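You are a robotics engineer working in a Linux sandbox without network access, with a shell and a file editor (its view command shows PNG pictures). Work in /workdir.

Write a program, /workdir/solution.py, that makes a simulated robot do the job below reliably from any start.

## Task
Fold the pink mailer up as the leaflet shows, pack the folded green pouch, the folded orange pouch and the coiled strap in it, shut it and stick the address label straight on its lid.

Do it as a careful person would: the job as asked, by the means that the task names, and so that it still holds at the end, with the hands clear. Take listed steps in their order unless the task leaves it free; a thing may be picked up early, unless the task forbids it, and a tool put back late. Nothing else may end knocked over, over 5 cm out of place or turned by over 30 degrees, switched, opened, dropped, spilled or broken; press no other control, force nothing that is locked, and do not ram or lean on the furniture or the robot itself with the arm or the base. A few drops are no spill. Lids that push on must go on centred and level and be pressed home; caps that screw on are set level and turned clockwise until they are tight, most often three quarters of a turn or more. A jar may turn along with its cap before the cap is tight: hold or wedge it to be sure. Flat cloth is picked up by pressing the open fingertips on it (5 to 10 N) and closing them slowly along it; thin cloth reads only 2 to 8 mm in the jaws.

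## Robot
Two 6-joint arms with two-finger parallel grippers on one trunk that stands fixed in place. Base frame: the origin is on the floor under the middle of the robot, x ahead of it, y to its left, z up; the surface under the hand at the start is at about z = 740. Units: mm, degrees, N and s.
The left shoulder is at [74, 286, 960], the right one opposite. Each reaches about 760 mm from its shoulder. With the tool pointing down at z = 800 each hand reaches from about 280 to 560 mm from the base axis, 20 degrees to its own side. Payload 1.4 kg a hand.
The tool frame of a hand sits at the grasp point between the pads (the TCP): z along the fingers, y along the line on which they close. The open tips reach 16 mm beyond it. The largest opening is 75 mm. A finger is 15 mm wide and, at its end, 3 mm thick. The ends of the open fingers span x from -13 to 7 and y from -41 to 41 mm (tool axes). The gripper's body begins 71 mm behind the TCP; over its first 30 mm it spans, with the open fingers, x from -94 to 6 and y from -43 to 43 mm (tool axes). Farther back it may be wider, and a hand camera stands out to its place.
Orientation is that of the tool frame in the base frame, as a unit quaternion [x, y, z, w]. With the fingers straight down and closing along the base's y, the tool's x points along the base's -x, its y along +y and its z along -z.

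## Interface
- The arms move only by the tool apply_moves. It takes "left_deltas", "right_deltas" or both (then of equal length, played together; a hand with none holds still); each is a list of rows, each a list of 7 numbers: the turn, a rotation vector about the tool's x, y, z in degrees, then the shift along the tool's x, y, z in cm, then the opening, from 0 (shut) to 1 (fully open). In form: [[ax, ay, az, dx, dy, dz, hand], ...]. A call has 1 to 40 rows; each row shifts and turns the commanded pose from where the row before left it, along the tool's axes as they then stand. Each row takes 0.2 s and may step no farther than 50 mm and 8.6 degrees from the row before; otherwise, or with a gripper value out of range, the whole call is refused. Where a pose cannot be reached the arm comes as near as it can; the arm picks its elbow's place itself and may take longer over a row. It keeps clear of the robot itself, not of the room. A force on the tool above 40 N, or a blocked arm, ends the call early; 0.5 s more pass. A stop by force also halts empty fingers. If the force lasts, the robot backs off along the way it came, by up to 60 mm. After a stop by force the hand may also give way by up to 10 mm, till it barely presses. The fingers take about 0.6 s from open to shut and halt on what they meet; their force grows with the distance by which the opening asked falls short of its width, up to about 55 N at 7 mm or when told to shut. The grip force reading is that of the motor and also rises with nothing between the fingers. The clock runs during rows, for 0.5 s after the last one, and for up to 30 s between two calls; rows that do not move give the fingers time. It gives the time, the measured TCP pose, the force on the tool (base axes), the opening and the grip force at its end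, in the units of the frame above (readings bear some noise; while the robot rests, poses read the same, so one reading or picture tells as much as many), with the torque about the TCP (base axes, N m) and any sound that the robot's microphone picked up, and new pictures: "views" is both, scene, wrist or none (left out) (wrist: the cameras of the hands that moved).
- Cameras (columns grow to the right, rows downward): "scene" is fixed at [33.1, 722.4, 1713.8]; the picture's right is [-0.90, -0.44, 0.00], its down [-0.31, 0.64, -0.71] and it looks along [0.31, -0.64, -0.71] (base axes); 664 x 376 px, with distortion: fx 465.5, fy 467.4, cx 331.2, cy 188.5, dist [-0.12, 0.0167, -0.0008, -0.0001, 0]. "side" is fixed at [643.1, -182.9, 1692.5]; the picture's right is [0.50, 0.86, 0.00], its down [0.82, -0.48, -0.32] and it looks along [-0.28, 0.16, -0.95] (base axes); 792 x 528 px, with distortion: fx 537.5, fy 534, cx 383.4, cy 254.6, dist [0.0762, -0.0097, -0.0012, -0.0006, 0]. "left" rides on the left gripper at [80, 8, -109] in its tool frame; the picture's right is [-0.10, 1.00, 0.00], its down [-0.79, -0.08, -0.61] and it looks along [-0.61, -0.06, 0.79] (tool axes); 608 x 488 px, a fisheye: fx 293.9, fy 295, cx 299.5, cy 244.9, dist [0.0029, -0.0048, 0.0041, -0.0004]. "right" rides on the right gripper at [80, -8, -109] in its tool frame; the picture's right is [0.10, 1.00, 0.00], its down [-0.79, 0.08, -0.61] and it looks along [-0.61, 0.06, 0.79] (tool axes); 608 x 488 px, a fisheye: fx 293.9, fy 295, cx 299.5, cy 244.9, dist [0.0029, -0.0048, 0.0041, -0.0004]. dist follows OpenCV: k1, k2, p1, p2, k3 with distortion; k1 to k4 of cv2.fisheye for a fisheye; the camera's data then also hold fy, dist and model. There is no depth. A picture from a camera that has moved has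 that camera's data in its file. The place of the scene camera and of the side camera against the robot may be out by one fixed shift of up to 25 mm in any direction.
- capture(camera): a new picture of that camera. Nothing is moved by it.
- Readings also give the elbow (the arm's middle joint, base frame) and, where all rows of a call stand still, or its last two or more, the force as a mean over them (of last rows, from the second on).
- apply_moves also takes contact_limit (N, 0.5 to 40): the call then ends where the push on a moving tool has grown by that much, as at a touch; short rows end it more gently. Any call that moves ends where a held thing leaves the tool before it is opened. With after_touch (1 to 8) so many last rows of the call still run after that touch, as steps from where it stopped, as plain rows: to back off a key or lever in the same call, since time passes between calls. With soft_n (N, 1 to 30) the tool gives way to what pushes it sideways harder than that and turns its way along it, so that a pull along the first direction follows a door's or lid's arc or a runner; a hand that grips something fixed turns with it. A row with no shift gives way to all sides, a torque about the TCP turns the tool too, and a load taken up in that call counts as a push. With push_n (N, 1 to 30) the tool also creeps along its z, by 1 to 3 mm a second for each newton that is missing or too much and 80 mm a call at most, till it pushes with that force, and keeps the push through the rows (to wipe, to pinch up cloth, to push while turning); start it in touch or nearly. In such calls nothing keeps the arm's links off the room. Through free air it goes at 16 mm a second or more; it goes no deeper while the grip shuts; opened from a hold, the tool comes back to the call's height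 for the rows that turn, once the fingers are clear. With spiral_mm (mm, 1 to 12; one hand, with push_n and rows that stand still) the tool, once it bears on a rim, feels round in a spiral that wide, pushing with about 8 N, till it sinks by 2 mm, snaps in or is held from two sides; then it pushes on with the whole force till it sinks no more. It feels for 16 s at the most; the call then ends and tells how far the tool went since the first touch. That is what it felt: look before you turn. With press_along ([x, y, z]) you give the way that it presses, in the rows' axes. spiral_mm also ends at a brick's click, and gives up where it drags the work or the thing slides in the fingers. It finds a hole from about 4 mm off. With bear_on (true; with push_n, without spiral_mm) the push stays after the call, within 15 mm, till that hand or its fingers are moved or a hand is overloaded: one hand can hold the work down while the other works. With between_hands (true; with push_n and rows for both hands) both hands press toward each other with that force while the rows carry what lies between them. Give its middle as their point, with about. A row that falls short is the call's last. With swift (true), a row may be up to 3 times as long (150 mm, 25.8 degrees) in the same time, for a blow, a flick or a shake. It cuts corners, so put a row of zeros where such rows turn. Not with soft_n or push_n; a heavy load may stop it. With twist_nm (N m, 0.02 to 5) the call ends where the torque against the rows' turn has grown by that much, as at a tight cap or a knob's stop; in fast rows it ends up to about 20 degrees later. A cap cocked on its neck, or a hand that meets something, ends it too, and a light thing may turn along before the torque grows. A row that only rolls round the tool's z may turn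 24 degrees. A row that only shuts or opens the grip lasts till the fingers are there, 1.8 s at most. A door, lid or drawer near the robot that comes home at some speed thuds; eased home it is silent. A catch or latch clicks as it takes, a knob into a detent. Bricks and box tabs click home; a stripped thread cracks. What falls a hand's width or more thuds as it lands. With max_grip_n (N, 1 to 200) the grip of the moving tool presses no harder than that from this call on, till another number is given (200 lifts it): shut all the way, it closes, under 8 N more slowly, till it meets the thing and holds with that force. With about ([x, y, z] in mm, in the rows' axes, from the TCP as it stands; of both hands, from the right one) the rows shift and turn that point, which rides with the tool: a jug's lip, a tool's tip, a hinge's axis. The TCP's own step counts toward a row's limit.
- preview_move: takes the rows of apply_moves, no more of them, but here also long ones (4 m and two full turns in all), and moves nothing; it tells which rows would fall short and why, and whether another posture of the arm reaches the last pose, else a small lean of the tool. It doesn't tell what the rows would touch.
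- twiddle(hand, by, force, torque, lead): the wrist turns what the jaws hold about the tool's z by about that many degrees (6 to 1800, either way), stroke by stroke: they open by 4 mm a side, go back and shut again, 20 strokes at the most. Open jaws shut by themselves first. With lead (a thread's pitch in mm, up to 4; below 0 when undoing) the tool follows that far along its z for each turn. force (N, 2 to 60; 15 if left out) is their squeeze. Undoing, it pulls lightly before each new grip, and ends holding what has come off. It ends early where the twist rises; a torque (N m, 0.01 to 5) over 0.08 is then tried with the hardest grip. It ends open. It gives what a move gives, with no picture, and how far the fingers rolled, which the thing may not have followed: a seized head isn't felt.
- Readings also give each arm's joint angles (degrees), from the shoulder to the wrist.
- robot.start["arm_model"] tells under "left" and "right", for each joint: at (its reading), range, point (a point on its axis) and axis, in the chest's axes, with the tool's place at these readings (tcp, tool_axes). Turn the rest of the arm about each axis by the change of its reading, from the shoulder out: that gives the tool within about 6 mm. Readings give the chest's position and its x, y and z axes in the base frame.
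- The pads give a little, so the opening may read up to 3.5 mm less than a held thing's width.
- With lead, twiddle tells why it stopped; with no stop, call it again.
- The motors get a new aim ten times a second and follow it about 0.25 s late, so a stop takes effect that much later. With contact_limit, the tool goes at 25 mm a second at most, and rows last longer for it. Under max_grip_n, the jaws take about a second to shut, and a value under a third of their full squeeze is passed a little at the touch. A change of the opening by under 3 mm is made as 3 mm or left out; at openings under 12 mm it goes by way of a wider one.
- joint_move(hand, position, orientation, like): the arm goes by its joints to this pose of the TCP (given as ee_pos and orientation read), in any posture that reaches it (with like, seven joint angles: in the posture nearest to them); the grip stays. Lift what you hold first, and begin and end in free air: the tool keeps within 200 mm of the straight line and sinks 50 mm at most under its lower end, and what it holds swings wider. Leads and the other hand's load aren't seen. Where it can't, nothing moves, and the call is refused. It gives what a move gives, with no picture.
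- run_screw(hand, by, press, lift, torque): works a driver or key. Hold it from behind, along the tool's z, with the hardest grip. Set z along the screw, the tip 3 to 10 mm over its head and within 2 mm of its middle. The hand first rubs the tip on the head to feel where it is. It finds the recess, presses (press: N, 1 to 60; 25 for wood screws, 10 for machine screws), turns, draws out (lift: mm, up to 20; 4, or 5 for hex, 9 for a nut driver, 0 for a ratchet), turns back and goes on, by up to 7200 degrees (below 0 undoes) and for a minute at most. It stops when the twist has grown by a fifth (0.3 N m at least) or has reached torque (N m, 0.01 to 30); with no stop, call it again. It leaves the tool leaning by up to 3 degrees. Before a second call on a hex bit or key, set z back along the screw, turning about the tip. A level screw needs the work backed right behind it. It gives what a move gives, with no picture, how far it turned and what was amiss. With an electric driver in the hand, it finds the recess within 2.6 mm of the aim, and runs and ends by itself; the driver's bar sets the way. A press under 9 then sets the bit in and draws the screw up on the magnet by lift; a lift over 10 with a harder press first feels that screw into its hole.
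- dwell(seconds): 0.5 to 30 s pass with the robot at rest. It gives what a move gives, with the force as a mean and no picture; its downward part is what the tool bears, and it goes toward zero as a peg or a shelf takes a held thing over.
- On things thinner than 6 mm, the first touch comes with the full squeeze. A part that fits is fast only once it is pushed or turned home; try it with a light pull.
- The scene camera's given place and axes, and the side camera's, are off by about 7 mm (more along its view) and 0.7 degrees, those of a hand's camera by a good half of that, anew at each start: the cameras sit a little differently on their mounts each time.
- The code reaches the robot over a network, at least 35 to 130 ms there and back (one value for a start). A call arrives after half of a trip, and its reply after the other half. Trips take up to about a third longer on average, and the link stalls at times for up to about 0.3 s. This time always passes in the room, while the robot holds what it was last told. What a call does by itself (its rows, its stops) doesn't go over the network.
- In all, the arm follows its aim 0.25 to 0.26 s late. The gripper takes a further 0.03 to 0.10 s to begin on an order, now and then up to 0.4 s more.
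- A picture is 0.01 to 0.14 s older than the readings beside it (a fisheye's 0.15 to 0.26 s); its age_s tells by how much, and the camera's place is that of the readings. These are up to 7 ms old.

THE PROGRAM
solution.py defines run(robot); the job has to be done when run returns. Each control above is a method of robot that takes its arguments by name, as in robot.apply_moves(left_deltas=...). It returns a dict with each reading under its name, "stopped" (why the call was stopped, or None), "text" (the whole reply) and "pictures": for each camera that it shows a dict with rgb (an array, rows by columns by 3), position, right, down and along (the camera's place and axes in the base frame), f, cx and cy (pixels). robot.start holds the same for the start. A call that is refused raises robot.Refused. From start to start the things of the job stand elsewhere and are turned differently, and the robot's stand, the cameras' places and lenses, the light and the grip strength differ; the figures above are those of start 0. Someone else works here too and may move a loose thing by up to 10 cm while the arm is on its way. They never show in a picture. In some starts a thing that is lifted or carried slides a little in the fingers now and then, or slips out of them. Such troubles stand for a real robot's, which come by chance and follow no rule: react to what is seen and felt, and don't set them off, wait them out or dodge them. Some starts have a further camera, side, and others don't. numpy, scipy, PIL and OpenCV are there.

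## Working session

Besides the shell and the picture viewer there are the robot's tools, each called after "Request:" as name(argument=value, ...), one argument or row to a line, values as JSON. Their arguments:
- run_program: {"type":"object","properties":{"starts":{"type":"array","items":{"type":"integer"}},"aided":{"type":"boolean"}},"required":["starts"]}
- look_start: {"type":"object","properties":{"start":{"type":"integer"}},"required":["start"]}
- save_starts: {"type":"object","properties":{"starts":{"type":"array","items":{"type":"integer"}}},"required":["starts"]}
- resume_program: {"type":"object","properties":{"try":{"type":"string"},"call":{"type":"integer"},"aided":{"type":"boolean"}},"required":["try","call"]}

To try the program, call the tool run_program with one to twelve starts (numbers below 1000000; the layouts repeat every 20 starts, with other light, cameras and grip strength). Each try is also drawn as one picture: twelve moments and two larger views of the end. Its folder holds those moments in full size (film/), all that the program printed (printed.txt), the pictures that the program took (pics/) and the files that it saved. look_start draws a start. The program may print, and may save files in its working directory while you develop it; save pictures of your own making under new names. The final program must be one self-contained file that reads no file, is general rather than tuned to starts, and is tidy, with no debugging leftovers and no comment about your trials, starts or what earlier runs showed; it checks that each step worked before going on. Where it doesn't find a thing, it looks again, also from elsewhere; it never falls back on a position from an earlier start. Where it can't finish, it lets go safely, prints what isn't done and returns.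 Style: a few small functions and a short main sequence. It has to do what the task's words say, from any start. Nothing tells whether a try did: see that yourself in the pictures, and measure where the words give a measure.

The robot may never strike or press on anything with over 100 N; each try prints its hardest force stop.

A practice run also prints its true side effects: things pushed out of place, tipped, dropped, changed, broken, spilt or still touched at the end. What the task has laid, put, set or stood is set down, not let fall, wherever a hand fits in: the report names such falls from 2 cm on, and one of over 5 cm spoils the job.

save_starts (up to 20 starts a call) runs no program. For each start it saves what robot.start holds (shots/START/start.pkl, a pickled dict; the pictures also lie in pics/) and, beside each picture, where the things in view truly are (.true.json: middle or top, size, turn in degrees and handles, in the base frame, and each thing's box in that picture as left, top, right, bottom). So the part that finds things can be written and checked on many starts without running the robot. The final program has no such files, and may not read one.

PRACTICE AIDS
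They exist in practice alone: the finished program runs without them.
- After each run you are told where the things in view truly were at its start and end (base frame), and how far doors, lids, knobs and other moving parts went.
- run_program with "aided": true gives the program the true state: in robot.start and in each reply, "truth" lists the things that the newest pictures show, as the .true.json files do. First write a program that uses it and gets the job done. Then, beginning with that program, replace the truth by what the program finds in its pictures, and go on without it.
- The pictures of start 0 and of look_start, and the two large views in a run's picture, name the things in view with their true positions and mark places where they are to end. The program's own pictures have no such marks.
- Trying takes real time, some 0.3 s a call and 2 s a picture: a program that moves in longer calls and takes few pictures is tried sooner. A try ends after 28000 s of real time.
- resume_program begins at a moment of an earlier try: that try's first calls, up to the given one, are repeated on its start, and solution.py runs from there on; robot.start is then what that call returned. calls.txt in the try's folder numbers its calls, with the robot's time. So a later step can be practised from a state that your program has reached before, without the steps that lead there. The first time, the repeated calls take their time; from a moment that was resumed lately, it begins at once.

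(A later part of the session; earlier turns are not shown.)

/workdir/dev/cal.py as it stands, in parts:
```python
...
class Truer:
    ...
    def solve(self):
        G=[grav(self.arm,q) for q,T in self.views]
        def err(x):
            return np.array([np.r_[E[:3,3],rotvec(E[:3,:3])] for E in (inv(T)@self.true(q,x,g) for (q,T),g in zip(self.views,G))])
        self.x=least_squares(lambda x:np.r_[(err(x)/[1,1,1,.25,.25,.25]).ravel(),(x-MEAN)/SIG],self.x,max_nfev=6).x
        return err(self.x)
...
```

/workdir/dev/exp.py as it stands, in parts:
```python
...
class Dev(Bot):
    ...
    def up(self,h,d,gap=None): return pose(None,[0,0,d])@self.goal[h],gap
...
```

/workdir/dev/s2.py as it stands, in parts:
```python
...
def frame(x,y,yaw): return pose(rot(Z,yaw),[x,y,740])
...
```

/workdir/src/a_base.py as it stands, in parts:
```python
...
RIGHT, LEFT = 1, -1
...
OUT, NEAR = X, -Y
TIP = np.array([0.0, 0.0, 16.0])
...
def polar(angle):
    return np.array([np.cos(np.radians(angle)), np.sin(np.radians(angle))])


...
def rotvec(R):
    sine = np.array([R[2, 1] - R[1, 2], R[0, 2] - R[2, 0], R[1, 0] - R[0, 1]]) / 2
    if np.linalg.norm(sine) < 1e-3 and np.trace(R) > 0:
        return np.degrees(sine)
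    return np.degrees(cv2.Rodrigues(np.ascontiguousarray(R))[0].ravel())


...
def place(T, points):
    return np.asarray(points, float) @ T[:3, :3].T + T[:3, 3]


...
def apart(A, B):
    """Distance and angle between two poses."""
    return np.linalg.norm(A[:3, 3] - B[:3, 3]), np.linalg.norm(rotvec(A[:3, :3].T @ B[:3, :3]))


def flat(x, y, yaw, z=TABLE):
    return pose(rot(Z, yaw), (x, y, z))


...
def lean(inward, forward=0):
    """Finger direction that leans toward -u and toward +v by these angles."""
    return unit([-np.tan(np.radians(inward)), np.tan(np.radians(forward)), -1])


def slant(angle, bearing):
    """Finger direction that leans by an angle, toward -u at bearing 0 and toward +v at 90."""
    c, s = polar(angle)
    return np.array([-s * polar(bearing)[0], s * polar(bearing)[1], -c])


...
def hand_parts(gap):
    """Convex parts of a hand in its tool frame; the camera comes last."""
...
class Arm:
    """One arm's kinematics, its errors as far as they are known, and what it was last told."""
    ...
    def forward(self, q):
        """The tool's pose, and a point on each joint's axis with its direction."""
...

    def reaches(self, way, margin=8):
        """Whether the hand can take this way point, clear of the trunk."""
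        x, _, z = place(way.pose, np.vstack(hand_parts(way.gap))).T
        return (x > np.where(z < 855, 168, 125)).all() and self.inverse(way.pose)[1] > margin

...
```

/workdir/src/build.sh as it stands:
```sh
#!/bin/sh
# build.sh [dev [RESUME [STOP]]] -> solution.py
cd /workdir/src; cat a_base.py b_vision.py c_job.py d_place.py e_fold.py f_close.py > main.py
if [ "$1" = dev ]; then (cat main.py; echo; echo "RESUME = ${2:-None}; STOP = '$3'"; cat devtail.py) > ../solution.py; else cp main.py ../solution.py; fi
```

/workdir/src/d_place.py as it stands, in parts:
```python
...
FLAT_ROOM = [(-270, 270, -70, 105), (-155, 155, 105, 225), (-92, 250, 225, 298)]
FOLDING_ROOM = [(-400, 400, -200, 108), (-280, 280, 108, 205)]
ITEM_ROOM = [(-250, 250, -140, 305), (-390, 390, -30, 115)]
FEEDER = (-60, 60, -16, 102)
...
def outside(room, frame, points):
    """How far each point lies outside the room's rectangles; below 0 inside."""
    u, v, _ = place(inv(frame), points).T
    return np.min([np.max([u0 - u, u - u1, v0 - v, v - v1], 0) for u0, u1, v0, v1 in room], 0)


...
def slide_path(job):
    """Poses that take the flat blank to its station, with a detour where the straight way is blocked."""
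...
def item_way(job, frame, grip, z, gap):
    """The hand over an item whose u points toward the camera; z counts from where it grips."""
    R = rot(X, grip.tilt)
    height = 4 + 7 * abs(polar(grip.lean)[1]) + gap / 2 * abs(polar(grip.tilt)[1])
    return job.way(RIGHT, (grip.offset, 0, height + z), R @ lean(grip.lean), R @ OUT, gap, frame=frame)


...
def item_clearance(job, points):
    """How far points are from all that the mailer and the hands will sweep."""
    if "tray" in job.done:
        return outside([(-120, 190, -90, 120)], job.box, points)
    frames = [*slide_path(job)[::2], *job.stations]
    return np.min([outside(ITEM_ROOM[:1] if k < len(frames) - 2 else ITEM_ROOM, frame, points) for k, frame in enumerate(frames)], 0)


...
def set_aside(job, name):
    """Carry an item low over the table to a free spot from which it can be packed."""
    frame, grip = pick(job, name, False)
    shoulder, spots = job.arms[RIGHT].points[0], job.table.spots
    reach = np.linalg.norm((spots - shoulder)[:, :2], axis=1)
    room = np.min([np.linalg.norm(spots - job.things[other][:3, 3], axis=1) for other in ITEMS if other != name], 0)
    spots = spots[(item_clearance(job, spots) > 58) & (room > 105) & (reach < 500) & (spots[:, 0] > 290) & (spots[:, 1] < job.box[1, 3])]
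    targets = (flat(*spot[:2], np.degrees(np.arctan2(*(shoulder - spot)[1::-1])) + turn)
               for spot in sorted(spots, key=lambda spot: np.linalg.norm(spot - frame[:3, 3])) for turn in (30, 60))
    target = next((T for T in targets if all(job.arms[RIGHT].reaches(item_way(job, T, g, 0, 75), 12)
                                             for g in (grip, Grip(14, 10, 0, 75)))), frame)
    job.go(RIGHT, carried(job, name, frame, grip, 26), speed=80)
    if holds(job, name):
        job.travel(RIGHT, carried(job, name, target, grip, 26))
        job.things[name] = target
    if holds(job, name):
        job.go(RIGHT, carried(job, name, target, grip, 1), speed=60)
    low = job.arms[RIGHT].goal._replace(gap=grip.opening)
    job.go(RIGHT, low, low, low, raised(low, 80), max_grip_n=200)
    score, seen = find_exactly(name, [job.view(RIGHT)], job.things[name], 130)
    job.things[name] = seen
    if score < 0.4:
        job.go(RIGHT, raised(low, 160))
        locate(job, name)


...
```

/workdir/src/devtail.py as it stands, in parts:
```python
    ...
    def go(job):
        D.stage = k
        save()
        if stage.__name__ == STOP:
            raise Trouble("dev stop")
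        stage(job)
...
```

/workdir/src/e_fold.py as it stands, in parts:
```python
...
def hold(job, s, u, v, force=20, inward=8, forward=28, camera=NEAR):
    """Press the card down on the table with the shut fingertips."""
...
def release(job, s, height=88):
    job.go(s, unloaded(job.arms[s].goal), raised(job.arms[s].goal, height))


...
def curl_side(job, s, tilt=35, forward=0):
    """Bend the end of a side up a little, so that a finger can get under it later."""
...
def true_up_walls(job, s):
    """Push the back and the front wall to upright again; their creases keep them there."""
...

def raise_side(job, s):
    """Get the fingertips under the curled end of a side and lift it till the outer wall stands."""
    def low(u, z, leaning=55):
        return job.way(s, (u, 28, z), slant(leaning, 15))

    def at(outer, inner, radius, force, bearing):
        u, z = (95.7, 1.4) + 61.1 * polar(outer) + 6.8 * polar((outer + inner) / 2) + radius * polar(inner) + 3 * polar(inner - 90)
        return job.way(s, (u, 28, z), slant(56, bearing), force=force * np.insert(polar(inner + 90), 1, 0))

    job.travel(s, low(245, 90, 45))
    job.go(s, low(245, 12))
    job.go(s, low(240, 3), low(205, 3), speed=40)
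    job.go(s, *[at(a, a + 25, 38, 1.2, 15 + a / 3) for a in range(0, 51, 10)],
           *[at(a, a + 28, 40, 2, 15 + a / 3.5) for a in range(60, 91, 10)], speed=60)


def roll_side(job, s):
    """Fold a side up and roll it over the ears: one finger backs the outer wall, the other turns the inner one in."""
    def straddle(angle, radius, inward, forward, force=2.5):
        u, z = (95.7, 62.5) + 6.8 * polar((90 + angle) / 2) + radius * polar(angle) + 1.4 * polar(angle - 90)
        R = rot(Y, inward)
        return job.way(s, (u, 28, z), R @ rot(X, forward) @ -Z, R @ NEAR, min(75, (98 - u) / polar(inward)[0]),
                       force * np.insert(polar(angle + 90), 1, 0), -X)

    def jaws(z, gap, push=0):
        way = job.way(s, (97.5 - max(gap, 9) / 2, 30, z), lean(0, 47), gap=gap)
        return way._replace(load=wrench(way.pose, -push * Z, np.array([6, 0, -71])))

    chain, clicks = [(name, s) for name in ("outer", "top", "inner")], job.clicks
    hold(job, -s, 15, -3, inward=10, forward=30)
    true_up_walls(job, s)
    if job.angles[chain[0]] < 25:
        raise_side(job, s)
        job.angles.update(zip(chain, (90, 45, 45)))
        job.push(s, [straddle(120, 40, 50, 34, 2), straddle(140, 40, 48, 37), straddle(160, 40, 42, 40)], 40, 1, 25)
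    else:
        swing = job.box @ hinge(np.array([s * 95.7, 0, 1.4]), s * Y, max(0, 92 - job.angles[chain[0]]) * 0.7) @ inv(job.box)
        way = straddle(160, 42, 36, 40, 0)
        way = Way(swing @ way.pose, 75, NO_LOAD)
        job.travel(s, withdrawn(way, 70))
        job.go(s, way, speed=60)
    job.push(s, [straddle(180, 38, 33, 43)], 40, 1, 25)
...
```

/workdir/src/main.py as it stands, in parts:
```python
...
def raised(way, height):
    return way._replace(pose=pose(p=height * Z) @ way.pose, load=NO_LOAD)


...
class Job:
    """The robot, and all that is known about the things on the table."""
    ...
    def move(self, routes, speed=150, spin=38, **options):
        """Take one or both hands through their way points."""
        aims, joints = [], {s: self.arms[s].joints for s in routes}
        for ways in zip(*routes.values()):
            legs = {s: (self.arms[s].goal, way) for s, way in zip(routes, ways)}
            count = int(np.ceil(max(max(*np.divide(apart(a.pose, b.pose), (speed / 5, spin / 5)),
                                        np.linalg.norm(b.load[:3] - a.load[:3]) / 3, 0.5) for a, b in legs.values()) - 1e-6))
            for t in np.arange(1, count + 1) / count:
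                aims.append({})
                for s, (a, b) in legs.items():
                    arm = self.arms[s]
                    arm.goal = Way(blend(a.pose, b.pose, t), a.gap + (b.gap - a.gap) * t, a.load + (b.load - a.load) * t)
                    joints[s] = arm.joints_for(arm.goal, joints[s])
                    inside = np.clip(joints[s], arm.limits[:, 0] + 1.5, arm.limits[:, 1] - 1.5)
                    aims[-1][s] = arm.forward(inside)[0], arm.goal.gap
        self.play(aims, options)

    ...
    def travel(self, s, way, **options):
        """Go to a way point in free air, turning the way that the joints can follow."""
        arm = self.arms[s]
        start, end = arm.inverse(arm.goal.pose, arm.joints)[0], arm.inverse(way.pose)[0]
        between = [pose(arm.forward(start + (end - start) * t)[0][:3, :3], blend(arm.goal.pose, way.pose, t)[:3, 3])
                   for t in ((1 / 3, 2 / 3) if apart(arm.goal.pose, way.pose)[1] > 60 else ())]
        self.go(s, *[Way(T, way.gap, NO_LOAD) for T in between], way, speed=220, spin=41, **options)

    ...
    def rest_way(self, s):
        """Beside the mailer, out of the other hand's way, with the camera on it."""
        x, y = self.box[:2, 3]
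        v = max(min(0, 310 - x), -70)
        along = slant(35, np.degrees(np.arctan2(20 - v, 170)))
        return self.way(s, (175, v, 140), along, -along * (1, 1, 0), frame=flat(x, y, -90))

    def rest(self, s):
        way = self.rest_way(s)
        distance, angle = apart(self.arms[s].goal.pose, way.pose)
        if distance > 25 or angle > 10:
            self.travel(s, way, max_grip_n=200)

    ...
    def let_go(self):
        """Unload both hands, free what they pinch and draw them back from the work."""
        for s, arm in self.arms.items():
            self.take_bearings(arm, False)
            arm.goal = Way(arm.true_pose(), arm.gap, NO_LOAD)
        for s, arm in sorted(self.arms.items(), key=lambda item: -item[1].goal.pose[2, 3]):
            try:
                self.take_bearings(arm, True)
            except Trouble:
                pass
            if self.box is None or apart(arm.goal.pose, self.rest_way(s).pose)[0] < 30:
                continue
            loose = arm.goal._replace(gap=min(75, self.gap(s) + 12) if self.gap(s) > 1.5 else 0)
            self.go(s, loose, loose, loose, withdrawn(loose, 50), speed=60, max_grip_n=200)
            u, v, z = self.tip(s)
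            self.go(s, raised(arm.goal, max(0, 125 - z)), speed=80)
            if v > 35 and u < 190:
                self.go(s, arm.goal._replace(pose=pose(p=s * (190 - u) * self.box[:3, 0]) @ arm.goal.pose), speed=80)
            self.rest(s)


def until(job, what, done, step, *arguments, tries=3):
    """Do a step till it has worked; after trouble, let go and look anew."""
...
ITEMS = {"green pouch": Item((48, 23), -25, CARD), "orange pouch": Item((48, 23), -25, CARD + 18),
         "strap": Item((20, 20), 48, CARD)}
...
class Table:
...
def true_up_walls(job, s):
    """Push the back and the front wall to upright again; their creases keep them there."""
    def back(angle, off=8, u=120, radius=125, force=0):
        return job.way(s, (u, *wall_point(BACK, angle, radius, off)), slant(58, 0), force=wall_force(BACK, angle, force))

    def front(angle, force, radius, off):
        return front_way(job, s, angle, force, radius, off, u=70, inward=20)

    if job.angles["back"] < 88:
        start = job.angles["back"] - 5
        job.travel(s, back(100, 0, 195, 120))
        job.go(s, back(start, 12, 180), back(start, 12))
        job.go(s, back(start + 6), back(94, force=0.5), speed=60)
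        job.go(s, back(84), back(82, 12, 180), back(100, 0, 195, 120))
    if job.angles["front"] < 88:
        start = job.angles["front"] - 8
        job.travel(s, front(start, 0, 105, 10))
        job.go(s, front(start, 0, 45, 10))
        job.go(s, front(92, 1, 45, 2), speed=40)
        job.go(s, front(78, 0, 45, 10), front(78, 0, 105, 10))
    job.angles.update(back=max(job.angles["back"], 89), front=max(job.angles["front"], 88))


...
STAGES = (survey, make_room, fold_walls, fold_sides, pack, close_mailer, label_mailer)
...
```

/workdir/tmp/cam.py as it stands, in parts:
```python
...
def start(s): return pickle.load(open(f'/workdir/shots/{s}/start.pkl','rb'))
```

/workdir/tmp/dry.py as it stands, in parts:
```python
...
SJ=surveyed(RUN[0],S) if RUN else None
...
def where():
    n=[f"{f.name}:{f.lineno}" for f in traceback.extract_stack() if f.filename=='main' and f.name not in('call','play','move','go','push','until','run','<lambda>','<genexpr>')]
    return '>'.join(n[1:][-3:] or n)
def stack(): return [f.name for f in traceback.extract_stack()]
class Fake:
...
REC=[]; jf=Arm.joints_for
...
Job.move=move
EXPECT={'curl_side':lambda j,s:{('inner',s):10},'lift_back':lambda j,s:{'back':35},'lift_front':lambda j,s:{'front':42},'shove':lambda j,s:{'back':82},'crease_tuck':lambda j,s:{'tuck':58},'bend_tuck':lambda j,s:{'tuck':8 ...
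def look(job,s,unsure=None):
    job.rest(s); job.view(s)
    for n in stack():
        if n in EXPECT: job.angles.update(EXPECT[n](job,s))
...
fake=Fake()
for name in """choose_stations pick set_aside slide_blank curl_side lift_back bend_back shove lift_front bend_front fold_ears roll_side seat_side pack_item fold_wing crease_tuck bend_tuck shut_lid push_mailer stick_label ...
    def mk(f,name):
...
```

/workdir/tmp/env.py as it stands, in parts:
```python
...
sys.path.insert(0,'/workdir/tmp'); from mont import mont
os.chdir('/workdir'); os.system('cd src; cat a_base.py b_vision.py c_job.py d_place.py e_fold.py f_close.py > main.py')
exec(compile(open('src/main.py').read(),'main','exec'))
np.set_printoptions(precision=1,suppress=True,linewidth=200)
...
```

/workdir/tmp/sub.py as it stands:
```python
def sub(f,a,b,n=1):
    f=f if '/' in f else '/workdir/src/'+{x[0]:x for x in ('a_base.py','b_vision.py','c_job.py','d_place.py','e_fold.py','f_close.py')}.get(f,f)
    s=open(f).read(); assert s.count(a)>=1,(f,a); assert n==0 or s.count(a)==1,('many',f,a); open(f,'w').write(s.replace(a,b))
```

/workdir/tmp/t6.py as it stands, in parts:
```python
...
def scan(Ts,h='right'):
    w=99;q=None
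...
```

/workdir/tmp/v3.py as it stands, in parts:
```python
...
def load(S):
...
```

```bash
cd /workdir; cat > tmp/e1.py <<'EOF'
exec(open('/workdir/tmp/sub.py').read())
sub('d','''    spots = spots[(item_clearance(job, spots) > 58) & (room > 105) & (reach < 500) & (spots[:, 0] > 290) & (spots[:, 1] < job.box[1, 3])]
    targets = (flat(*spot[:2], np.degrees(np.arctan2(*(shoulder - spot)[1::-1])) + turn)
               for spot in sorted(spots, key=lambda spot: np.linalg.norm(spot - frame[:3, 3])) for turn in (30, 60))
    target = next((T for T in targets if all(job.arms[RIGHT].reaches(item_way(job, T, g, 0, 75), 12)
                                             for g in (grip, Grip(14, 10, 0, 75)))), frame)
''','''    costs = 10 * np.maximum(58 - item_clearance(job, spots), 0) + np.linalg.norm(spots - frame[:3, 3], axis=1) / 4 + np.maximum(reach - 460, 0)
    usable = (room > 105) & (reach < 590) & (spots[:, 1] < job.box[1, 3])
    targets = (flat(*spot[:2], np.degrees(np.arctan2(*(shoulder - spot)[1::-1])) + turn)
               for spot in spots[usable][np.argsort(costs[usable])] for turn in (30, 60))
    target = next((T for T in targets if all(job.arms[RIGHT].reaches(item_way(job, T, g, z, 75), 10)
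                                             for g in (grip, Grip(22, 10, 0, 75)) for z in (0, 70))), frame)
''')
EOF
python tmp/e1.py; cat > tmp/dr.sh <<'EOF'
#!/bin/bash
# dr.sh S... : dry runs, two at a time, condensed
cd /workdir; (cd src; cat a_base.py b_vision.py c_job.py d_place.py e_fold.py f_close.py > main.py)
echo "$@" | tr ' ' '\n' | xargs -P2 -I{} sh -c "timeout 500 python tmp/dry.py {} $OPT > tmp/dry_{}.txt 2>&1"
for S in "$@"; do echo "== $S"; grep -v '^== ' tmp/dry_$S.txt | grep -Ev '^    [^ ]+ n=[0-9]+ [lr]:bar=(2[0-9]|[34][0-9]),[0-9]+$' | cut -c1-150 | head -${N:-30}; done
EOF
chmod +x tmp/dr.sh; sed -i "s#os.system('cd src; cat a_base.py b_vision.py c_job.py d_place.py e_fold.py f_close.py > main.py')#_src=''.join(open(f).read() for f in sorted(glob.glob('src/[a-f]_*.py')))#; s#open('src/main.py').read()#_src#" tmp/env.py; tmp/dr.sh 0 5 8 2
```

```text
== 0
stations (375,-165,-90) (385,-165,-90)
  67 58 set_aside orange pouch (314,15,-102)
   -> (336,-624,160)
  80 70 set_aside green pouch (314,15,-102)
   -> (456,-618,171)
  94 82 set_aside strap (314,15,-102)
   -> (552,-498,-172)
 113 98 slide_blank (314,15,-102)
    curl_side:1274>curl:1259 n=21 l:ik=-8,j3,18
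    curl_side:1276>uncurl:1267 n=11 l:ik=-23,j3,10
    curl_side:1279>rest:755>travel:715 n=12 l:ik=-97,j2,11
    lift_back:1341>curl:1253>travel:715 n=6 l:ik=-4,j3,5 l:far=-1,5
    lift_back:1341>curl:1254 n=2 l:ik=1,j3,0 l:far=-1,0
    lift_back:1341>curl:1255 n=10 l:ik=2,j2,7
    lift_back:1341>curl:1256 n=8 l:ik=2,j2,0
    bend_back:1357>travel:715 n=9 r:ik=0,j3,8
    lift_front:1400 n=9 r:bar=3,8
    lift_front:1402 n=4 r:bar=7,0
    lift_front:1403 n=11 r:bar=12,0
    bend_front:1423 n=4 r:bar=2,2 r:ik=3,j2,1
    bend_front:1424 n=10 r:bar=13,0 r:ik=4,j2,4
    bend_front:1427 n=14 r:bar=15,10 r:ik=3,j2,7
    fold_ears:1480>fold_ear:1462>travel:715 n=15 r:ik=-22,j5,14
    fold_ears:1480>fold_ear:1463 n=4 r:ik=-19,j5,0 r:bar=34,2
    fold_ears:1480>fold_ear:1464 n=19 r:ik=-3,j5,0
    fold_ears:1480>fold_ear:1466 n=9 r:ik=3,j5,8
    roll_side:1541>raise_side:1519 n=3 l:feeder=-1,fin+1|feeder,2
    roll_side:1541>raise_side:1520 n=7 l:feeder=-1,fin+1|feeder,0
    roll_side:1541>raise_side:1521 n=20 l:feeder=4,body|feeder,0
    roll_side:1560>release:1226 n=6 ARMS=3,body|wrist,0
== 5
stations (355,-180,-90) (385,-180,-90)
  66 58 set_aside green pouch (417,-116,19)
   -> (372,-630,163)
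  79 70 set_aside orange pouch (417,-116,19)
   -> (534,-480,-141)
  93 82 set_aside orange pouch (417,-116,19)
   -> (558,-492,-171)
 105 94 set_aside strap (417,-116,19)
    set_aside:1145>pick:1111 n=3 r:leaflet=8,2
    set_aside:1145>pick:1112 n=2 r:leaflet=7,1
   -> (498,-630,173)
 124 110 slide_blank (417,-116,19)
    slide_blank:1046 n=51 l:feeder=-1,cam|feeder,34
 148 120 slide_blank (359,-176,-83)
    curl_side:1274>curl:1259 n=21 l:ik=-7,j3,18
    curl_side:1276>uncurl:1267 n=11 l:ik=-25,j3,10
    curl_side:1279>rest:755>travel:715 n=13 l:ik=-94,j2,12
    lift_back:1341>curl:1253>travel:715 n=6 l:ik=-1,j3,5 l:far=-1,5
    lift_back:1341>curl:1254 n=2 l:ik=-1,j3,0
    lift_back:1341>curl:1255 n=10 l:ik=0,j2,0
    lift_back:1343>uncurl:1267 n=11 l:ik=1,j3,10
    bend_back:1357>travel:715 n=12 r:ik=-2,j3,11
    bend_back:1358 n=7 r:ik=1,j3,0
    lift_front:1400 n=9 r:bar=10,8
    lift_front:1402 n=4 r:bar=15,0
    lift_front:1403 n=11 r:bar=19,0
    bend_front:1423 n=4 r:bar=11,2 r:ik=4,j2,1
    fold_ears:1480>fold_ear:1462>travel:715 n=9 r:ik=3,j3,8
    fold_ears:1480>fold_ear:1462>travel:715 n=15 r:ik=-24,j5,14
    fold_ears:1480>fold_ear:1463 n=4 r:ik=-21,j5,0
== 8
stations (305,-165,-90) (385,-180,-90)
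  70 58 set_aside orange pouch (270,77,-107)
   -> (342,-630,-169)
  84 70 set_aside green pouch (270,77,-107)
   -> (450,-642,169)
  99 82 set_aside strap (270,77,-107)
   -> (504,-438,-137)
 114 94 set_aside strap (270,77,-107)
   -> (558,-486,-170)
 134 110 slide_blank (270,77,-107)
    curl_side:1276>uncurl:1267 n=11 l:ik=-16,j3,10
    curl_side:1279>rest:755>travel:715 n=15 l:ik=-8,j3,0
    lift_back:1341>curl:1253>travel:715 n=5 l:ik=-2,j3,4
    lift_front:1400 n=9 r:bar=10,8
    lift_front:1402 n=4 r:bar=15,0
    lift_front:1403 n=11 r:bar=19,0
    bend_front:1423 n=4 r:bar=10,2 r:ik=4,j2,1
    fold_ears:1480>fold_ear:1462>travel:715 n=9 r:ik=4,j3,8
    fold_ears:1480>fold_ear:1462>travel:715 n=15 r:ik=-24,j5,14
    fold_ears:1480>fold_ear:1463 n=4 r:ik=-21,j5,0
    fold_ears:1480>fold_ear:1464 n=19 r:ik=-7,j5,0
    fold_ears:1480>fold_ear:1466 n=9 r:ik=0,j5,8
    roll_side:1541>raise_side:1519 n=3 l:feeder=-1,neck|feeder,2
    roll_side:1541>raise_side:1520 n=7 l:feeder=-1,neck|feeder,0
    roll_side:1560>release:1226 n=6 ARMS=3,body|wrist,0
    fold_wing:1618 n=7 r:ik=2,j3,4
    crease_tuck:1648 n=12 r:ik=-11,j3,11
    crease_tuck:1650 n=9 r:ik=1,j3,0
 788 472 push_mailer (420,-180,-90)
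    stick_label:1844 n=10 l:pole=110,9
== 2
stations (315,-30,-90) (405,-45,-90)
  69 58 set_aside orange pouch (383,54,-88)
   -> (342,-504,174)
  86 70 set_aside green pouch (383,54,-88)
   -> (468,-504,-177)
 102 82 set_aside strap (383,54,-88)
   -> (396,-600,168)
 122 98 slide_blank (383,54,-88)
The mailer is folded, packed, shut and labelled.
time 831 calls 494 cpu 13
```

```bash
cd /workdir; cat tmp/q2.py; python - <<'EOF'
import pickle
st=pickle.load(open('/workdir/shots/1/start.pkl','rb'))
for h in('right','left'): print(h,st['arm_model'][h]['range'],st['arm_model'][h]['at'])
EOF
grep -n "def lift_chain\|def chain\|def raise\|^def " dev/s2.py | head -50
```

```text
import sys,io,contextlib; sys.argv=['x','1']
src=open('/workdir/tmp/dry.py').read(); exec(src[:src.index("print('== start'")])
MAP={}; m1=Job.move
def move2(job,routes,*a,**k):
    m1(job,routes,*a,**k); n=stack()
    key='back' if {'curl_side','lift_back','bend_back'}&set(n) else 'fold' if {'lift_front','bend_front','fold_ears','roll_side'}&set(n) else 'close' if 'close_mailer' in n else None
    if not key: return
    M=MAP.setdefault(key,np.full((200,240),255,np.uint8))
    for s,way,q in REC[::1]:
        for p,V in parts(job.arms[s],q,way.pose,way.gap).items():
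            V=place(inv(job.box),V); a,b=np.triu_indices(len(V),1); P=np.linspace(V[a],V[b],6).reshape(-1,3)
            for z in (25,85,200):
                Q=P[P[:,2]<z]
                if len(Q)>2:
                    m=np.full_like(M,255); cv2.fillConvexPoly(m,cv2.convexHull(np.int32(np.c_[Q[:,0]/4+120,110-Q[:,1]/4])),z); np.minimum(M,m,out=M)
Job.move=move2
with contextlib.redirect_stdout(io.StringIO()): run(fake)
ims=[]
for k,M in MAP.items():
    im=cv2.cvtColor(cv2.resize(M,None,fx=2,fy=2,interpolation=0),cv2.COLOR_GRAY2BGR)
    for u in range(-400,401,100): cv2.line(im,(u//2+240,0),(u//2+240,400),(255,150,0)); cv2.putText(im,str(u),(u//2+240,395),0,.35,(255,0,0))
    for v in range(-300,401,100): cv2.line(im,(0,220-v//2),(480,220-v//2),(255,150,0)); cv2.putText(im,str(v),(0,220-v//2),0,.35,(255,0,0))
    for p in BLANK: cv2.circle(im,(int(p[0]/2+240),int(220-p[1]/2)),1,(255,0,255))
    cv2.putText(im,k,(200,15),0,.6,(0,0,255)); ims.append(im)
cv2.imwrite('tmp/o.png',np.hstack(ims))
right [[-148.0, 173.0], [-88.0, 118.0], [0.0, 0.0], [2.0, 175.0], [-88.0, 88.0], [2.0, 178.0], [-118.0, 118.0]] [-42.04, 4.53, 0.0, 94.41, 80.5, 90.66, -42.0]
left [[-148.0, 173.0], [-88.0, 118.0], [0.0, 0.0], [2.0, 175.0], [-88.0, 88.0], [2.0, 178.0], [-118.0, 118.0]] [-24.84, 5.37, 0.0, 99.64, 74.44, 90.72, -24.54]
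2:def frame(x,y,yaw): return pose(rot(Z,yaw),[x,y,740])
3:def D(ln,az): return np.array([-np.sin(np.radians(ln))*np.cos(np.radians(az)),np.sin(np.radians(ln))*np.sin(np.radians(az)),-np.cos(np.radians(ln))])
5:def hold(b,s,u=45,v=0,F=20,ln=8,fw=20,x=NEAR,z=2.7):
8:def unhold(b,s,d=85):
10:def curl(b,s,p,d,x,tilt,F=23,grip=6,fw=0):
16:def uncurl(b,s):
18:def precurl(b,s):
21:def wallpt(k,a,r,off=0):
23:def wallf(k,a,f,steep=0):
25:def back_wall(b):
40:def cage_front(b,G):
47:def front_curl(b):
49:def front_wall(b):
58:def angle(b,h,k):
60:def fpush(b,s,a,f=0,r=48,off=2.5,steep=0,u=30):
62:def front_over(b):
72:def earway(b,s,k,e,off=5,f=0,hgt=20,r=40,wall=84):
77:def ear(b,s,k,e0=-20,peak=150):
82:def bpush(b,s,a,off=9,u=78,r=42,f=0): return b.W(s,[u,*wallpt(1,a,r,off)],D(52,0),force=wallf(1,a,f))
83:def restore(b,s):
90:def raise_(b,s):
98:def straddle(b,s,ga,r,ln,fw=22,f=0,slack=1,v=-5):
103:def palm(b,s,z,f,gap,fw=48,v=34):
106:def roll(b,s):
118:def ready(b,*S): b.path({HAND[s]:[b.W(s,[200,-50,120],D(25,50))] for s in S})
119:def hold(b,s,u=45,v=-5,F=20,ln=8,fw=28,x=NEAR,z=2.7):
122:def curl(b,s,p,d,x,tilt,F=23,grip=6,fw=0,span=71):
131:def press_wall(b,P,key,goal=149):
137:def back_up(b):
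151:def shove(b,G):
155:def front_curl(b):
158:def front_over(b):
165:def earway(b,s,k,e,off=5,f=0,hgt=20,r=None,wall=84):
171:def uncurl(b,s):
173:def front_over(b):
180:def fpush(b,s,a,f=0,r=48,off=2.5,steep=0,u=45,ln=32):
182:def front_over(b):
189:def safe(f):
194:def lean_on(b,h,ways,speed=50,k=1.2,spin=35):
201:def front_over(b):
208:def press_wall(b,P,key,goal=149):
215:def bpush(b,s,a,off=8,u=120,r=125,f=0): return b.W(s,[u,*wallpt(1,a,r,off)],D(58,0),force=wallf(1,a,f))
216:def restore(b,s,to=94):
223:def seat(b,s,v=0,F=20,u=91):
227:def raise_(b,s,v=22):
235:def roll(b,s,v=28):
244:def jaws(b,s,z,gap,f=0,v=30,fw=47,ln=0):
247:def roll_in(b,s,v=28):
254:def ease(b,s,F):
256:def roll_in(b,s,v=28):
```

```bash
cd /workdir; cat > tmp/scan.py <<'EOF'
# scan.py x1,y1,x0,y0 ... : IK margins per step for forced stations
import sys,io,contextlib; ARGS=sys.argv[1:]; sys.argv=['x','7']
src=open('/workdir/tmp/dry.py').read(); exec(src[:src.index("print('== start'")])
BAD={}
def move2(job,routes,*a,**k):
    REC.clear(); mv(job,routes,*a,**k); w=where().split('>'); key='>'.join(w[-2:] if len(w)>1 and w[-1][:4] in('trav','hold','curl','uncu','rele','grab','rest') else w[-1:])
    if 'wait' in stack(): return
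    for s,way,q in REC:
        arm=job.arms[s]; m=np.minimum(q-arm.limits[:,0],arm.limits[:,1]-q); j=m.argmin()
        if m.min()<3: BAD['lr'[s>0]+key]=min(BAD.get('lr'[s>0]+key,(99,)),(round(m.min()),f"j{j}{'+' if q[j]>arm.limits[j].mean() else '-'}"))
        x,_,z=place(way.pose,np.vstack(hand_parts(way.gap))).T; d=np.maximum(x-150,z-845).min()
        if d<8: BAD['lr'[s>0]+key+'B']=min(BAD.get('lr'[s>0]+key+'B',(99,)),(round(d),'body'))
Job.move=move2
for a in ARGS:
    x1,y1,x0,y0=map(float,a.split(',')); BAD.clear(); fake=Fake(); job=Job(fake); job.things=dict(W); job.table=SJ.table; job.box=flat(x1,y1,-90); job.stations=[job.box,flat(x0,y0,-90)]
    for k,n in enumerate(ITEMS): job.things[n]=flat(350+60*k,-560,170)
    job.rest(RIGHT); job.rest(LEFT); BAD.clear()
    with contextlib.redirect_stdout(io.StringIO()):
        for stage in STAGES[2:-1]: stage(job)
    print(a,' | '.join(f"{k} {v[0]} {v[1]}" for k,v in BAD.items()))
EOF
python tmp/scan.py 365,0,400,0 365,-60,400,-60 365,-90,400,-90 & python tmp/scan.py 365,-125,400,-125 365,-125,385,-125 300,-90,385,-90; wait
```

```text
365,0,400,0 
365,-60,400,-60 rcrease_tuck:1648 2 j3-
365,-90,400,-90 lcurl_side:1276>uncurl:1267 -4 j3+ | rcrease_tuck:1648 -1 j3-
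365,-125,400,-125 lcurl_side:1276>uncurl:1267 -18 j3+ | lrest:755>travel:715 -4 j3+ | llift_back:1341>curl:1254 2 j3+ | rfold_ear:1462>travel:715 -3 j5- | rfold_ear:1463 1 j5- | rcrease_tuck:1648 -4 j3-
365,-125,385,-125 lcurl_side:1276>uncurl:1267 -18 j3+ | lrest:755>travel:715 -4 j3+ | llift_back:1341>curl:1254 2 j3+ | rfold_ear:1462>travel:715 -10 j5- | rfold_ear:1463 -6 j5- | rrest:755>travel:715B 6 body | rcrease_tuck:1648 -11 j3- | rcrease_tuck:1650 1 j3-
300,-90,385,-90 rcrease_tuck:1648 -3 j3-
```

```bash
cd /workdir; cat > tmp/e1.py <<'EOF'
exec(open('/workdir/tmp/sub.py').read())
sub('a','''    def reaches(self, way''','''    def nearest(self, q):
        """The pose of these joint angles; beyond their limits, the most like it with the fingertips in place."""
        want, (low, high) = self.forward(q)[0], (self.limits + (1.5, -1.5)).T
        free, q = (low < q) & (q < high), np.clip(q, low, high)
        for _ in range(0 if free.all() else 5):
            now, points, axes = self.forward(q)
            error = np.r_[place(want, TIP) - place(now, TIP), 0.3 * rotvec(want[:3, :3] @ now[:3, :3].T)]
            J = np.vstack([np.radians(np.cross(axes, place(now, TIP) - points)).T, 0.3 * axes.T]) * free
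            q = np.clip(q + np.linalg.solve(J.T @ J + 0.02 * np.eye(6), J.T @ error), low, high)
        return self.forward(q)[0]

    def reaches(self, way''')
sub('c','''                    inside = np.clip(joints[s], arm.limits[:, 0] + 1.5, arm.limits[:, 1] - 1.5)
                    aims[-1][s] = arm.forward(inside)[0], arm.goal.gap
''','''                    aims[-1][s] = arm.nearest(joints[s]), arm.goal.gap
''')
s=open('/workdir/src/e_fold.py').read()
a=s.index('def raise_side'); b=s.index('def roll_side')
s=s[:a]+'''def side_names(s):
    return [(name, s) for name in ("outer", "top", "inner")]


def side_point(outer, inner, radius, off):
    """(u, z) of a point on a side's inner wall, this far from its crease and off its lower face."""
    return (95.7, 1.4) + 61.1 * polar(outer) + 6.8 * polar((outer + inner) / 2) + radius * polar(inner) + off * polar(inner - 90)


def prop_side(job, s):
    """Lift a side by its curled end with the pad of one finger, so that it stays half way up."""
    def at(outer, inner, grip=0, force=0, out=0, up=0):
        u, z = side_point(outer, inner, 59, 1.4)
        push = force * polar(inner + 90) - grip * polar(inner)
        return job.way(s, (u + out, -5, z + up), lean(20, 30), NEAR, 45, (push[0], 0, push[1]), X,
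                       np.interp(inner, (8, 25, 70), (6, 9, 17)))
    hold(job, -s, 15, -3, inward=10, forward=30)
    job.travel(s, at(0, 8, out=9, up=90))
    job.go(s, at(0, 8, out=9, up=15))
    job.go(s, at(0, 8, out=9), at(0, 8), at(0, 8, 3.5), speed=25)
    job.go(s, *[at(a, b, np.interp(a, (6, 28), (3.5, 0)), min(1.2, a / 5))
                for a, b in ((2, 12), (6, 20), (12, 30), (20, 42), (30, 54), (42, 67))], speed=25)
    job.go(s, *[at(a, a + 26, 0, 1.6) for a in (55, 68, 82)], speed=50)
    job.go(s, at(60, 78), at(42, 58), at(42, 58, out=8, up=45), speed=80)
    release(job, -s)
    job.rest(-s)
    job.look(s, dict(zip(side_names(s), ((0, 70), (0, 30), (0, 45)))))
    if job.angles["outer", s] < 10 and job.angles["top", s] + job.angles["inner", s] < 12:
        curl_side(job, s, 25, 30)


def raise_side(job, s):
    """Push a propped side on with the shut fingertips, till its outer wall stands."""
    def at(outer, inner, force=0, off=3):
        u, z = side_point(outer, inner, 40, off)
        return job.way(s, (u, 28, z), slant(56, 15 + outer / 3.5), force=force * np.insert(polar(inner + 90), 1, 0))
    outer, _, inner = np.cumsum([job.angles[name] for name in side_names(s)])
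    job.travel(s, raised(at(outer, inner, off=55), 55))
    job.go(s, at(outer, inner, off=30), at(outer, inner, off=12))
    job.go(s, *[at(a, b, force) for a, b, force in np.linspace((outer, inner, 1), (90, max(inner, 118), 2), 6)], speed=60)


'''+s[b:]
s=s.replace('''    chain, clicks = [(name, s) for name in ("outer", "top", "inner")], job.clicks
    hold(job, -s, 15, -3, inward=10, forward=30)
    true_up_walls(job, s)
    if job.angles[chain[0]] < 25:
''','''    chain, clicks = side_names(s), job.clicks
    until(job, "lift a side", lambda: job.angles["outer", s] > 28, prop_side, s, tries=4)
    hold(job, -s, 15, -3, inward=10, forward=30)
    true_up_walls(job, s)
    if job.angles["top", s] + job.angles["inner", s] < 65:
''').replace('''        if job.angles[chain[0]] < 25:
            curl_side(job, s, 15, 30)
''','')
open('/workdir/src/e_fold.py','w').write(s)
sub('d','''FOLDING_ROOM = [(-400, 400, -200, 108), (-280, 280, 108, 205)]
ITEM_ROOM = [(-250, 250, -140, 305), (-390, 390, -30, 115)]''','''FOLDING_ROOM = [(-305, 305, -200, 60), (-280, 280, 60, 205)]
ITEM_ROOM = [(-262, 262, -140, 305)]''')
sub('d','''    frames = [*slide_path(job)[::2], *job.stations]
    return np.min([outside(ITEM_ROOM[:1] if k < len(frames) - 2 else ITEM_ROOM, frame, points) for k, frame in enumerate(frames)], 0)''','''    return np.min([outside(ITEM_ROOM, frame, points) for frame in (*slide_path(job)[::2], *job.stations)], 0)''')
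sub('/workdir/tmp/dry.py',"EXPECT={","EXPECT={'prop_side':lambda j,s:{('outer',s):45,('top',s):5,('inner',s):12},")
sub('/workdir/tmp/dry.py',"fold_ears roll_side seat_side pack","fold_ears prop_side roll_side seat_side pack")
sub('/workdir/src/devtail.py',"fold_ears roll_side seat_side","fold_ears prop_side roll_side seat_side")
EOF
python tmp/e1.py; python tmp/q2.py; python tmp/dry.py 7 hits | grep -E "prop_side|raise_side|roll_side" | cut -c1-200
```

```text
    roll_side:1575>true_up_walls:1507 n=5 l:Lwing=1,fin-1,2
    roll_side:1575>true_up_walls:1508 n=6 l:Lwing=0,fin-1,0
    roll_side:1575>true_up_walls:1511>travel:725 n=16 l:Linner=4,tip+1,4
    roll_side:1577>raise_side:1555>travel:725 n=15 l:Linner=4,tip+1,10
    roll_side:1577>raise_side:1557 n=11 l:Linner=-1,fin+1,2
    roll_side:1579 n=8 r:front=6,body,0
    roll_side:1586 n=2 r:front=6,body,0
    roll_side:1587 n=12 r:front=6,body,0 l:Linner=-14,fin-1,11 l:Ltop=-1,body,11 l:Louter=0,fin+1,11 l:Lback ear=0,fin+1,11 l:Lfront ear=0,fin+1,11
    roll_side:1589 n=4 r:front=6,body,0
    roll_side:1590 n=10 l:Louter=-4,fin+1,8 l:Ltop=-4,fin+1,8 l:Lfront ear=-4,fin+1,8 l:Lback ear=-4,fin+1,8 l:Linner=-14,fin-1,0
    roll_side:1592 n=8 l:Louter=-2,body,6 l:Ltop=-5,body,7 l:Lfront ear=0,body,7 l:Lback ear=0,fin+1,0 l:Linner=-13,fin-1,0
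    roll_side:1593 n=11 l:Louter=-2,body,0 l:Ltop=-5,body,0 l:Lfront ear=0,body,0 l:Lback ear=0,fin+1,0 l:Linner=-13,fin-1,0
    roll_side:1596>release:1235 n=6 r:front=6,body,0
    roll_side:1601>rest:765>travel:725 n=9 l:Louter=7,tip+1,0 l:Ltop=5,tip-1,0 l:Linner=5,tip-1,0
    roll_side:1573>prop_side:1534>hold:1231 n=9 l:front=4,body,2
    roll_side:1573>prop_side:1542>release:1235 n=10 l:front=4,body,0
    roll_side:1574>hold:1231 n=9 l:front=4,body,2
    roll_side:1577>raise_side:1557 n=11 r:Rinner=-1,fin-1,2 r:Rwing=-1,fin-1,10
    roll_side:1579 n=8 r:Rwing=1,fin+1,0 l:front=4,body,0
    roll_side:1586 n=2 l:front=4,body,0
    roll_side:1587 n=12 l:front=4,body,0 r:Rinner=-13,fin+1,10 r:Rtop=-1,body,11 r:Router=0,fin-1,11 r:Rfront ear=0,fin-1,11 r:Rback ear=0,fin-1,11
    roll_side:1589 n=4 l:front=4,body,0
    roll_side:1590 n=10 r:Rinner=-14,fin+1,6 r:Router=-4,fin-1,8 r:Rtop=-4,fin-1,8 r:Rfront ear=-4,fin-1,8 r:Rback ear=-4,fin-1,8
    roll_side:1592 n=8 r:Rinner=-13,fin+1,0 r:Router=-2,body,6 r:Rtop=-5,body,7 r:Rfront ear=0,fin-1,0 r:Rback ear=0,fin-1,0
    roll_side:1593 n=11 r:Rinner=-13,fin+1,0 r:Router=-2,body,0 r:Rtop=-5,body,0 r:Rfront ear=0,fin-1,0 r:Rback ear=0,fin-1,0
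    roll_side:1596>release:1235 n=6 l:front=4,body,0
    roll_side:1601>rest:765>travel:725 n=9 r:Rtop=5,tip+1,0 r:Rinner=5,tip+1,0 r:Router=7,tip-1,0
```

View /workdir/tmp/o.png

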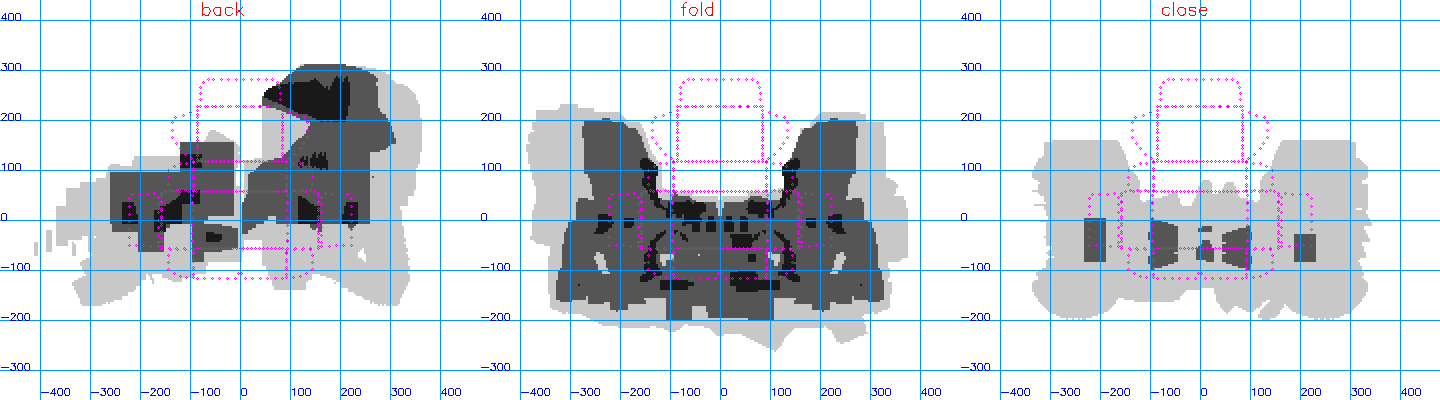

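```bash
cd /workdir; cat > tmp/e1.py <<'EOF'
exec(open('/workdir/tmp/sub.py').read())
sub('d','FOLDING_ROOM = [(-305, 305, -200, 60), (-280, 280, 60, 205)]','FOLDING_ROOM = [(-340, 340, -185, -50), (-314, 314, -50, 15), (-278, 278, 15, 205)]')
sub('e','job.travel(s, back(100, 0, 195, 120))','job.travel(s, back(100, 0, 195, 145))')
sub('e','back(82, 12, 180), back(100, 0, 195, 120))','back(82, 12, 180), back(100, 0, 195, 145))')
sub('e','job.travel(s, front(start, 0, 105, 10))','job.travel(s, front(start, 0, 135, 10))')
sub('e','front(78, 0, 45, 10), front(78, 0, 105, 10))','front(78, 0, 45, 10), front(78, 0, 135, 10))')
sub('e','raised(at(outer, inner, off=55), 55))','raised(at(outer, inner, off=55), 85))')
sub('c','''            if self.box is None or apart(arm.goal.pose, self.rest_way(s).pose)[0] < 30:
                continue
''','''            if self.box is None or apart(arm.goal.pose, self.rest_way(s).pose)[0] < 30:
                continue
''')
EOF
python tmp/e1.py; tmp/dr.sh 0 5 8 9 1 3
```

```text
== 0
stations (375,-135,-90) (405,-135,-90)
  67 58 set_aside orange pouch (314,15,-102)
   -> (336,-456,-179)
  80 70 set_aside green pouch (314,15,-102)
   -> (462,-456,-171)
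  94 82 set_aside strap (314,15,-102)
   -> (390,-552,173)
 113 98 slide_blank (314,15,-102)
    curl_side:1283>curl:1268 n=21 l:ik=-3,j3,20
    curl_side:1285>uncurl:1276 n=11 l:ik=-26,j3,10
    curl_side:1288>rest:765>travel:725 n=12 l:ik=-9,j3,0
    lift_back:1350>curl:1263 n=2 l:ik=-3,j3,0
    lift_back:1350>curl:1264 n=10 l:ik=-1,j2,0
    lift_back:1351 n=7 r:leaflet=11,6
    lift_back:1354 n=16 r:leaflet=9,0
    fold_ears:1489>fold_ear:1471>travel:725 n=15 r:ik=-6,j5,14
    fold_ears:1489>fold_ear:1472 n=4 r:ik=-2,j5,0
    crease_tuck:1682 n=12 r:ik=-4,j3,11
    stick_label:1874 n=13 l:pole=116,10
    stick_label:1878 n=10 l:pole=104,9
    stick_label:1879 n=2 l:pole=107,0
The mailer is folded, packed, shut and labelled.
time 871 calls 520 cpu 15
== 5
stations (355,-105,-90) (405,-120,-90)
  66 58 set_aside green pouch (417,-116,19)
   -> (420,-468,-175)
  79 70 set_aside orange pouch (417,-116,19)
   -> (336,-540,169)
  92 82 set_aside strap (417,-116,19)
    set_aside:1154>pick:1121 n=3 r:leaflet=8,2
    set_aside:1154>pick:1122 n=2 r:leaflet=7,1
   -> (528,-486,-172)
 110 98 slide_blank (417,-116,19)
    slide_blank:1056 n=51 l:feeder=-1,cam|feeder,36
 134 108 slide_blank (359,-106,-83)
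    curl_side:1285>uncurl:1276 n=11 l:ik=-6,j3,10
    curl_side:1288>rest:765>travel:725 n=13 l:ik=3,j3,0
    fold_ears:1489>fold_ear:1471>travel:725 n=15 r:ik=0,j5,14
    fold_ears:1489>fold_ear:1472 n=4 r:ik=3,j5,0
    crease_tuck:1682 n=12 r:ik=-3,j3,11
    stick_label:1862>take_label:1841 n=2 l:ik=2,j2,1
    stick_label:1862>take_label:1842 n=5 l:ik=2,j2,0 l:feeder=7,tip+1|feeder,4
The mailer is folded, packed, shut and labelled.
time 893 calls 530 cpu 15
== 8
stations (305,-150,-90) (385,-165,-90)
  70 58 set_aside orange pouch (270,77,-107)
   -> (390,-486,-179)
  83 70 set_aside green pouch (270,77,-107)
   -> (360,-588,166)
  98 82 set_aside strap (270,77,-107)
   -> (498,-450,-139)
 113 94 set_aside strap (270,77,-107)
   -> (498,-498,-174)
 133 110 slide_blank (270,77,-107)
    curl_side:1285>uncurl:1276 n=11 l:ik=-10,j3,10
    curl_side:1288>rest:765>travel:725 n=15 l:ik=-3,j3,0
    lift_front:1409 n=9 r:bar=12,8
    lift_front:1411 n=4 r:bar=16,0
    bend_front:1432 n=4 r:bar=11,2
    fold_ears:1489>fold_ear:1471>travel:725 n=15 r:ik=-20,j5,14
    fold_ears:1489>fold_ear:1472 n=4 r:ik=-16,j5,0 r:bar=44,2
    fold_ears:1489>fold_ear:1473 n=19 r:ik=-2,j5,0
    fold_ears:1489>fold_ear:1475 n=9 r:ik=4,j5,8
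    crease_tuck:1682 n=12 r:ik=-10,j3,11
    crease_tuck:1684 n=9 r:ik=2,j3,0
    stick_label:1874 n=13 l:pole=118,10
    stick_label:1878 n=10 l:pole=106,9
    stick_label:1879 n=2 l:pole=108,0
    stick_label:1880>rest:765>travel:725 n=9 l:pole=119,0
The mailer is folded, packed, shut and labelled.
time 904 calls 533 cpu 17
== 9
stations (335,0,-90) (405,-15,-90)
  70 58 set_aside orange pouch (304,206,-96)
   -> (492,-336,-155)
  86 70 set_aside green pouch (304,206,-96)
   -> (366,-336,-157)
 100 82 set_aside strap (304,206,-96)
   -> (336,-444,-178)
 120 98 slide_blank (304,206,-96)
The mailer is folded, packed, shut and labelled.
time 884 calls 520 cpu 15
== 1
stations (385,0,-90) (385,0,-90)
  64 58 set_aside strap (389,20,-81)
   -> (492,-318,-152)
  81 74 slide_blank (389,20,-81)
The mailer is folded, packed, shut and labelled.
time 836 calls 490 cpu 14
== 3
stations (405,0,-90) (405,0,-90)
  70 58 set_aside orange pouch (325,188,-99)
   -> (402,-324,-154)
  84 70 set_aside strap (325,188,-99)
   -> (300,-354,-133)
  97 82 set_aside green pouch (325,188,-99)
   -> (510,-354,-157)
 117 98 slide_blank (325,188,-99)
The mailer is folded, packed, shut and labelled.
time 862 calls 513 cpu 14
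```

```bash
cd /workdir
sh src/build.sh dev
```

```text
(no output)
```

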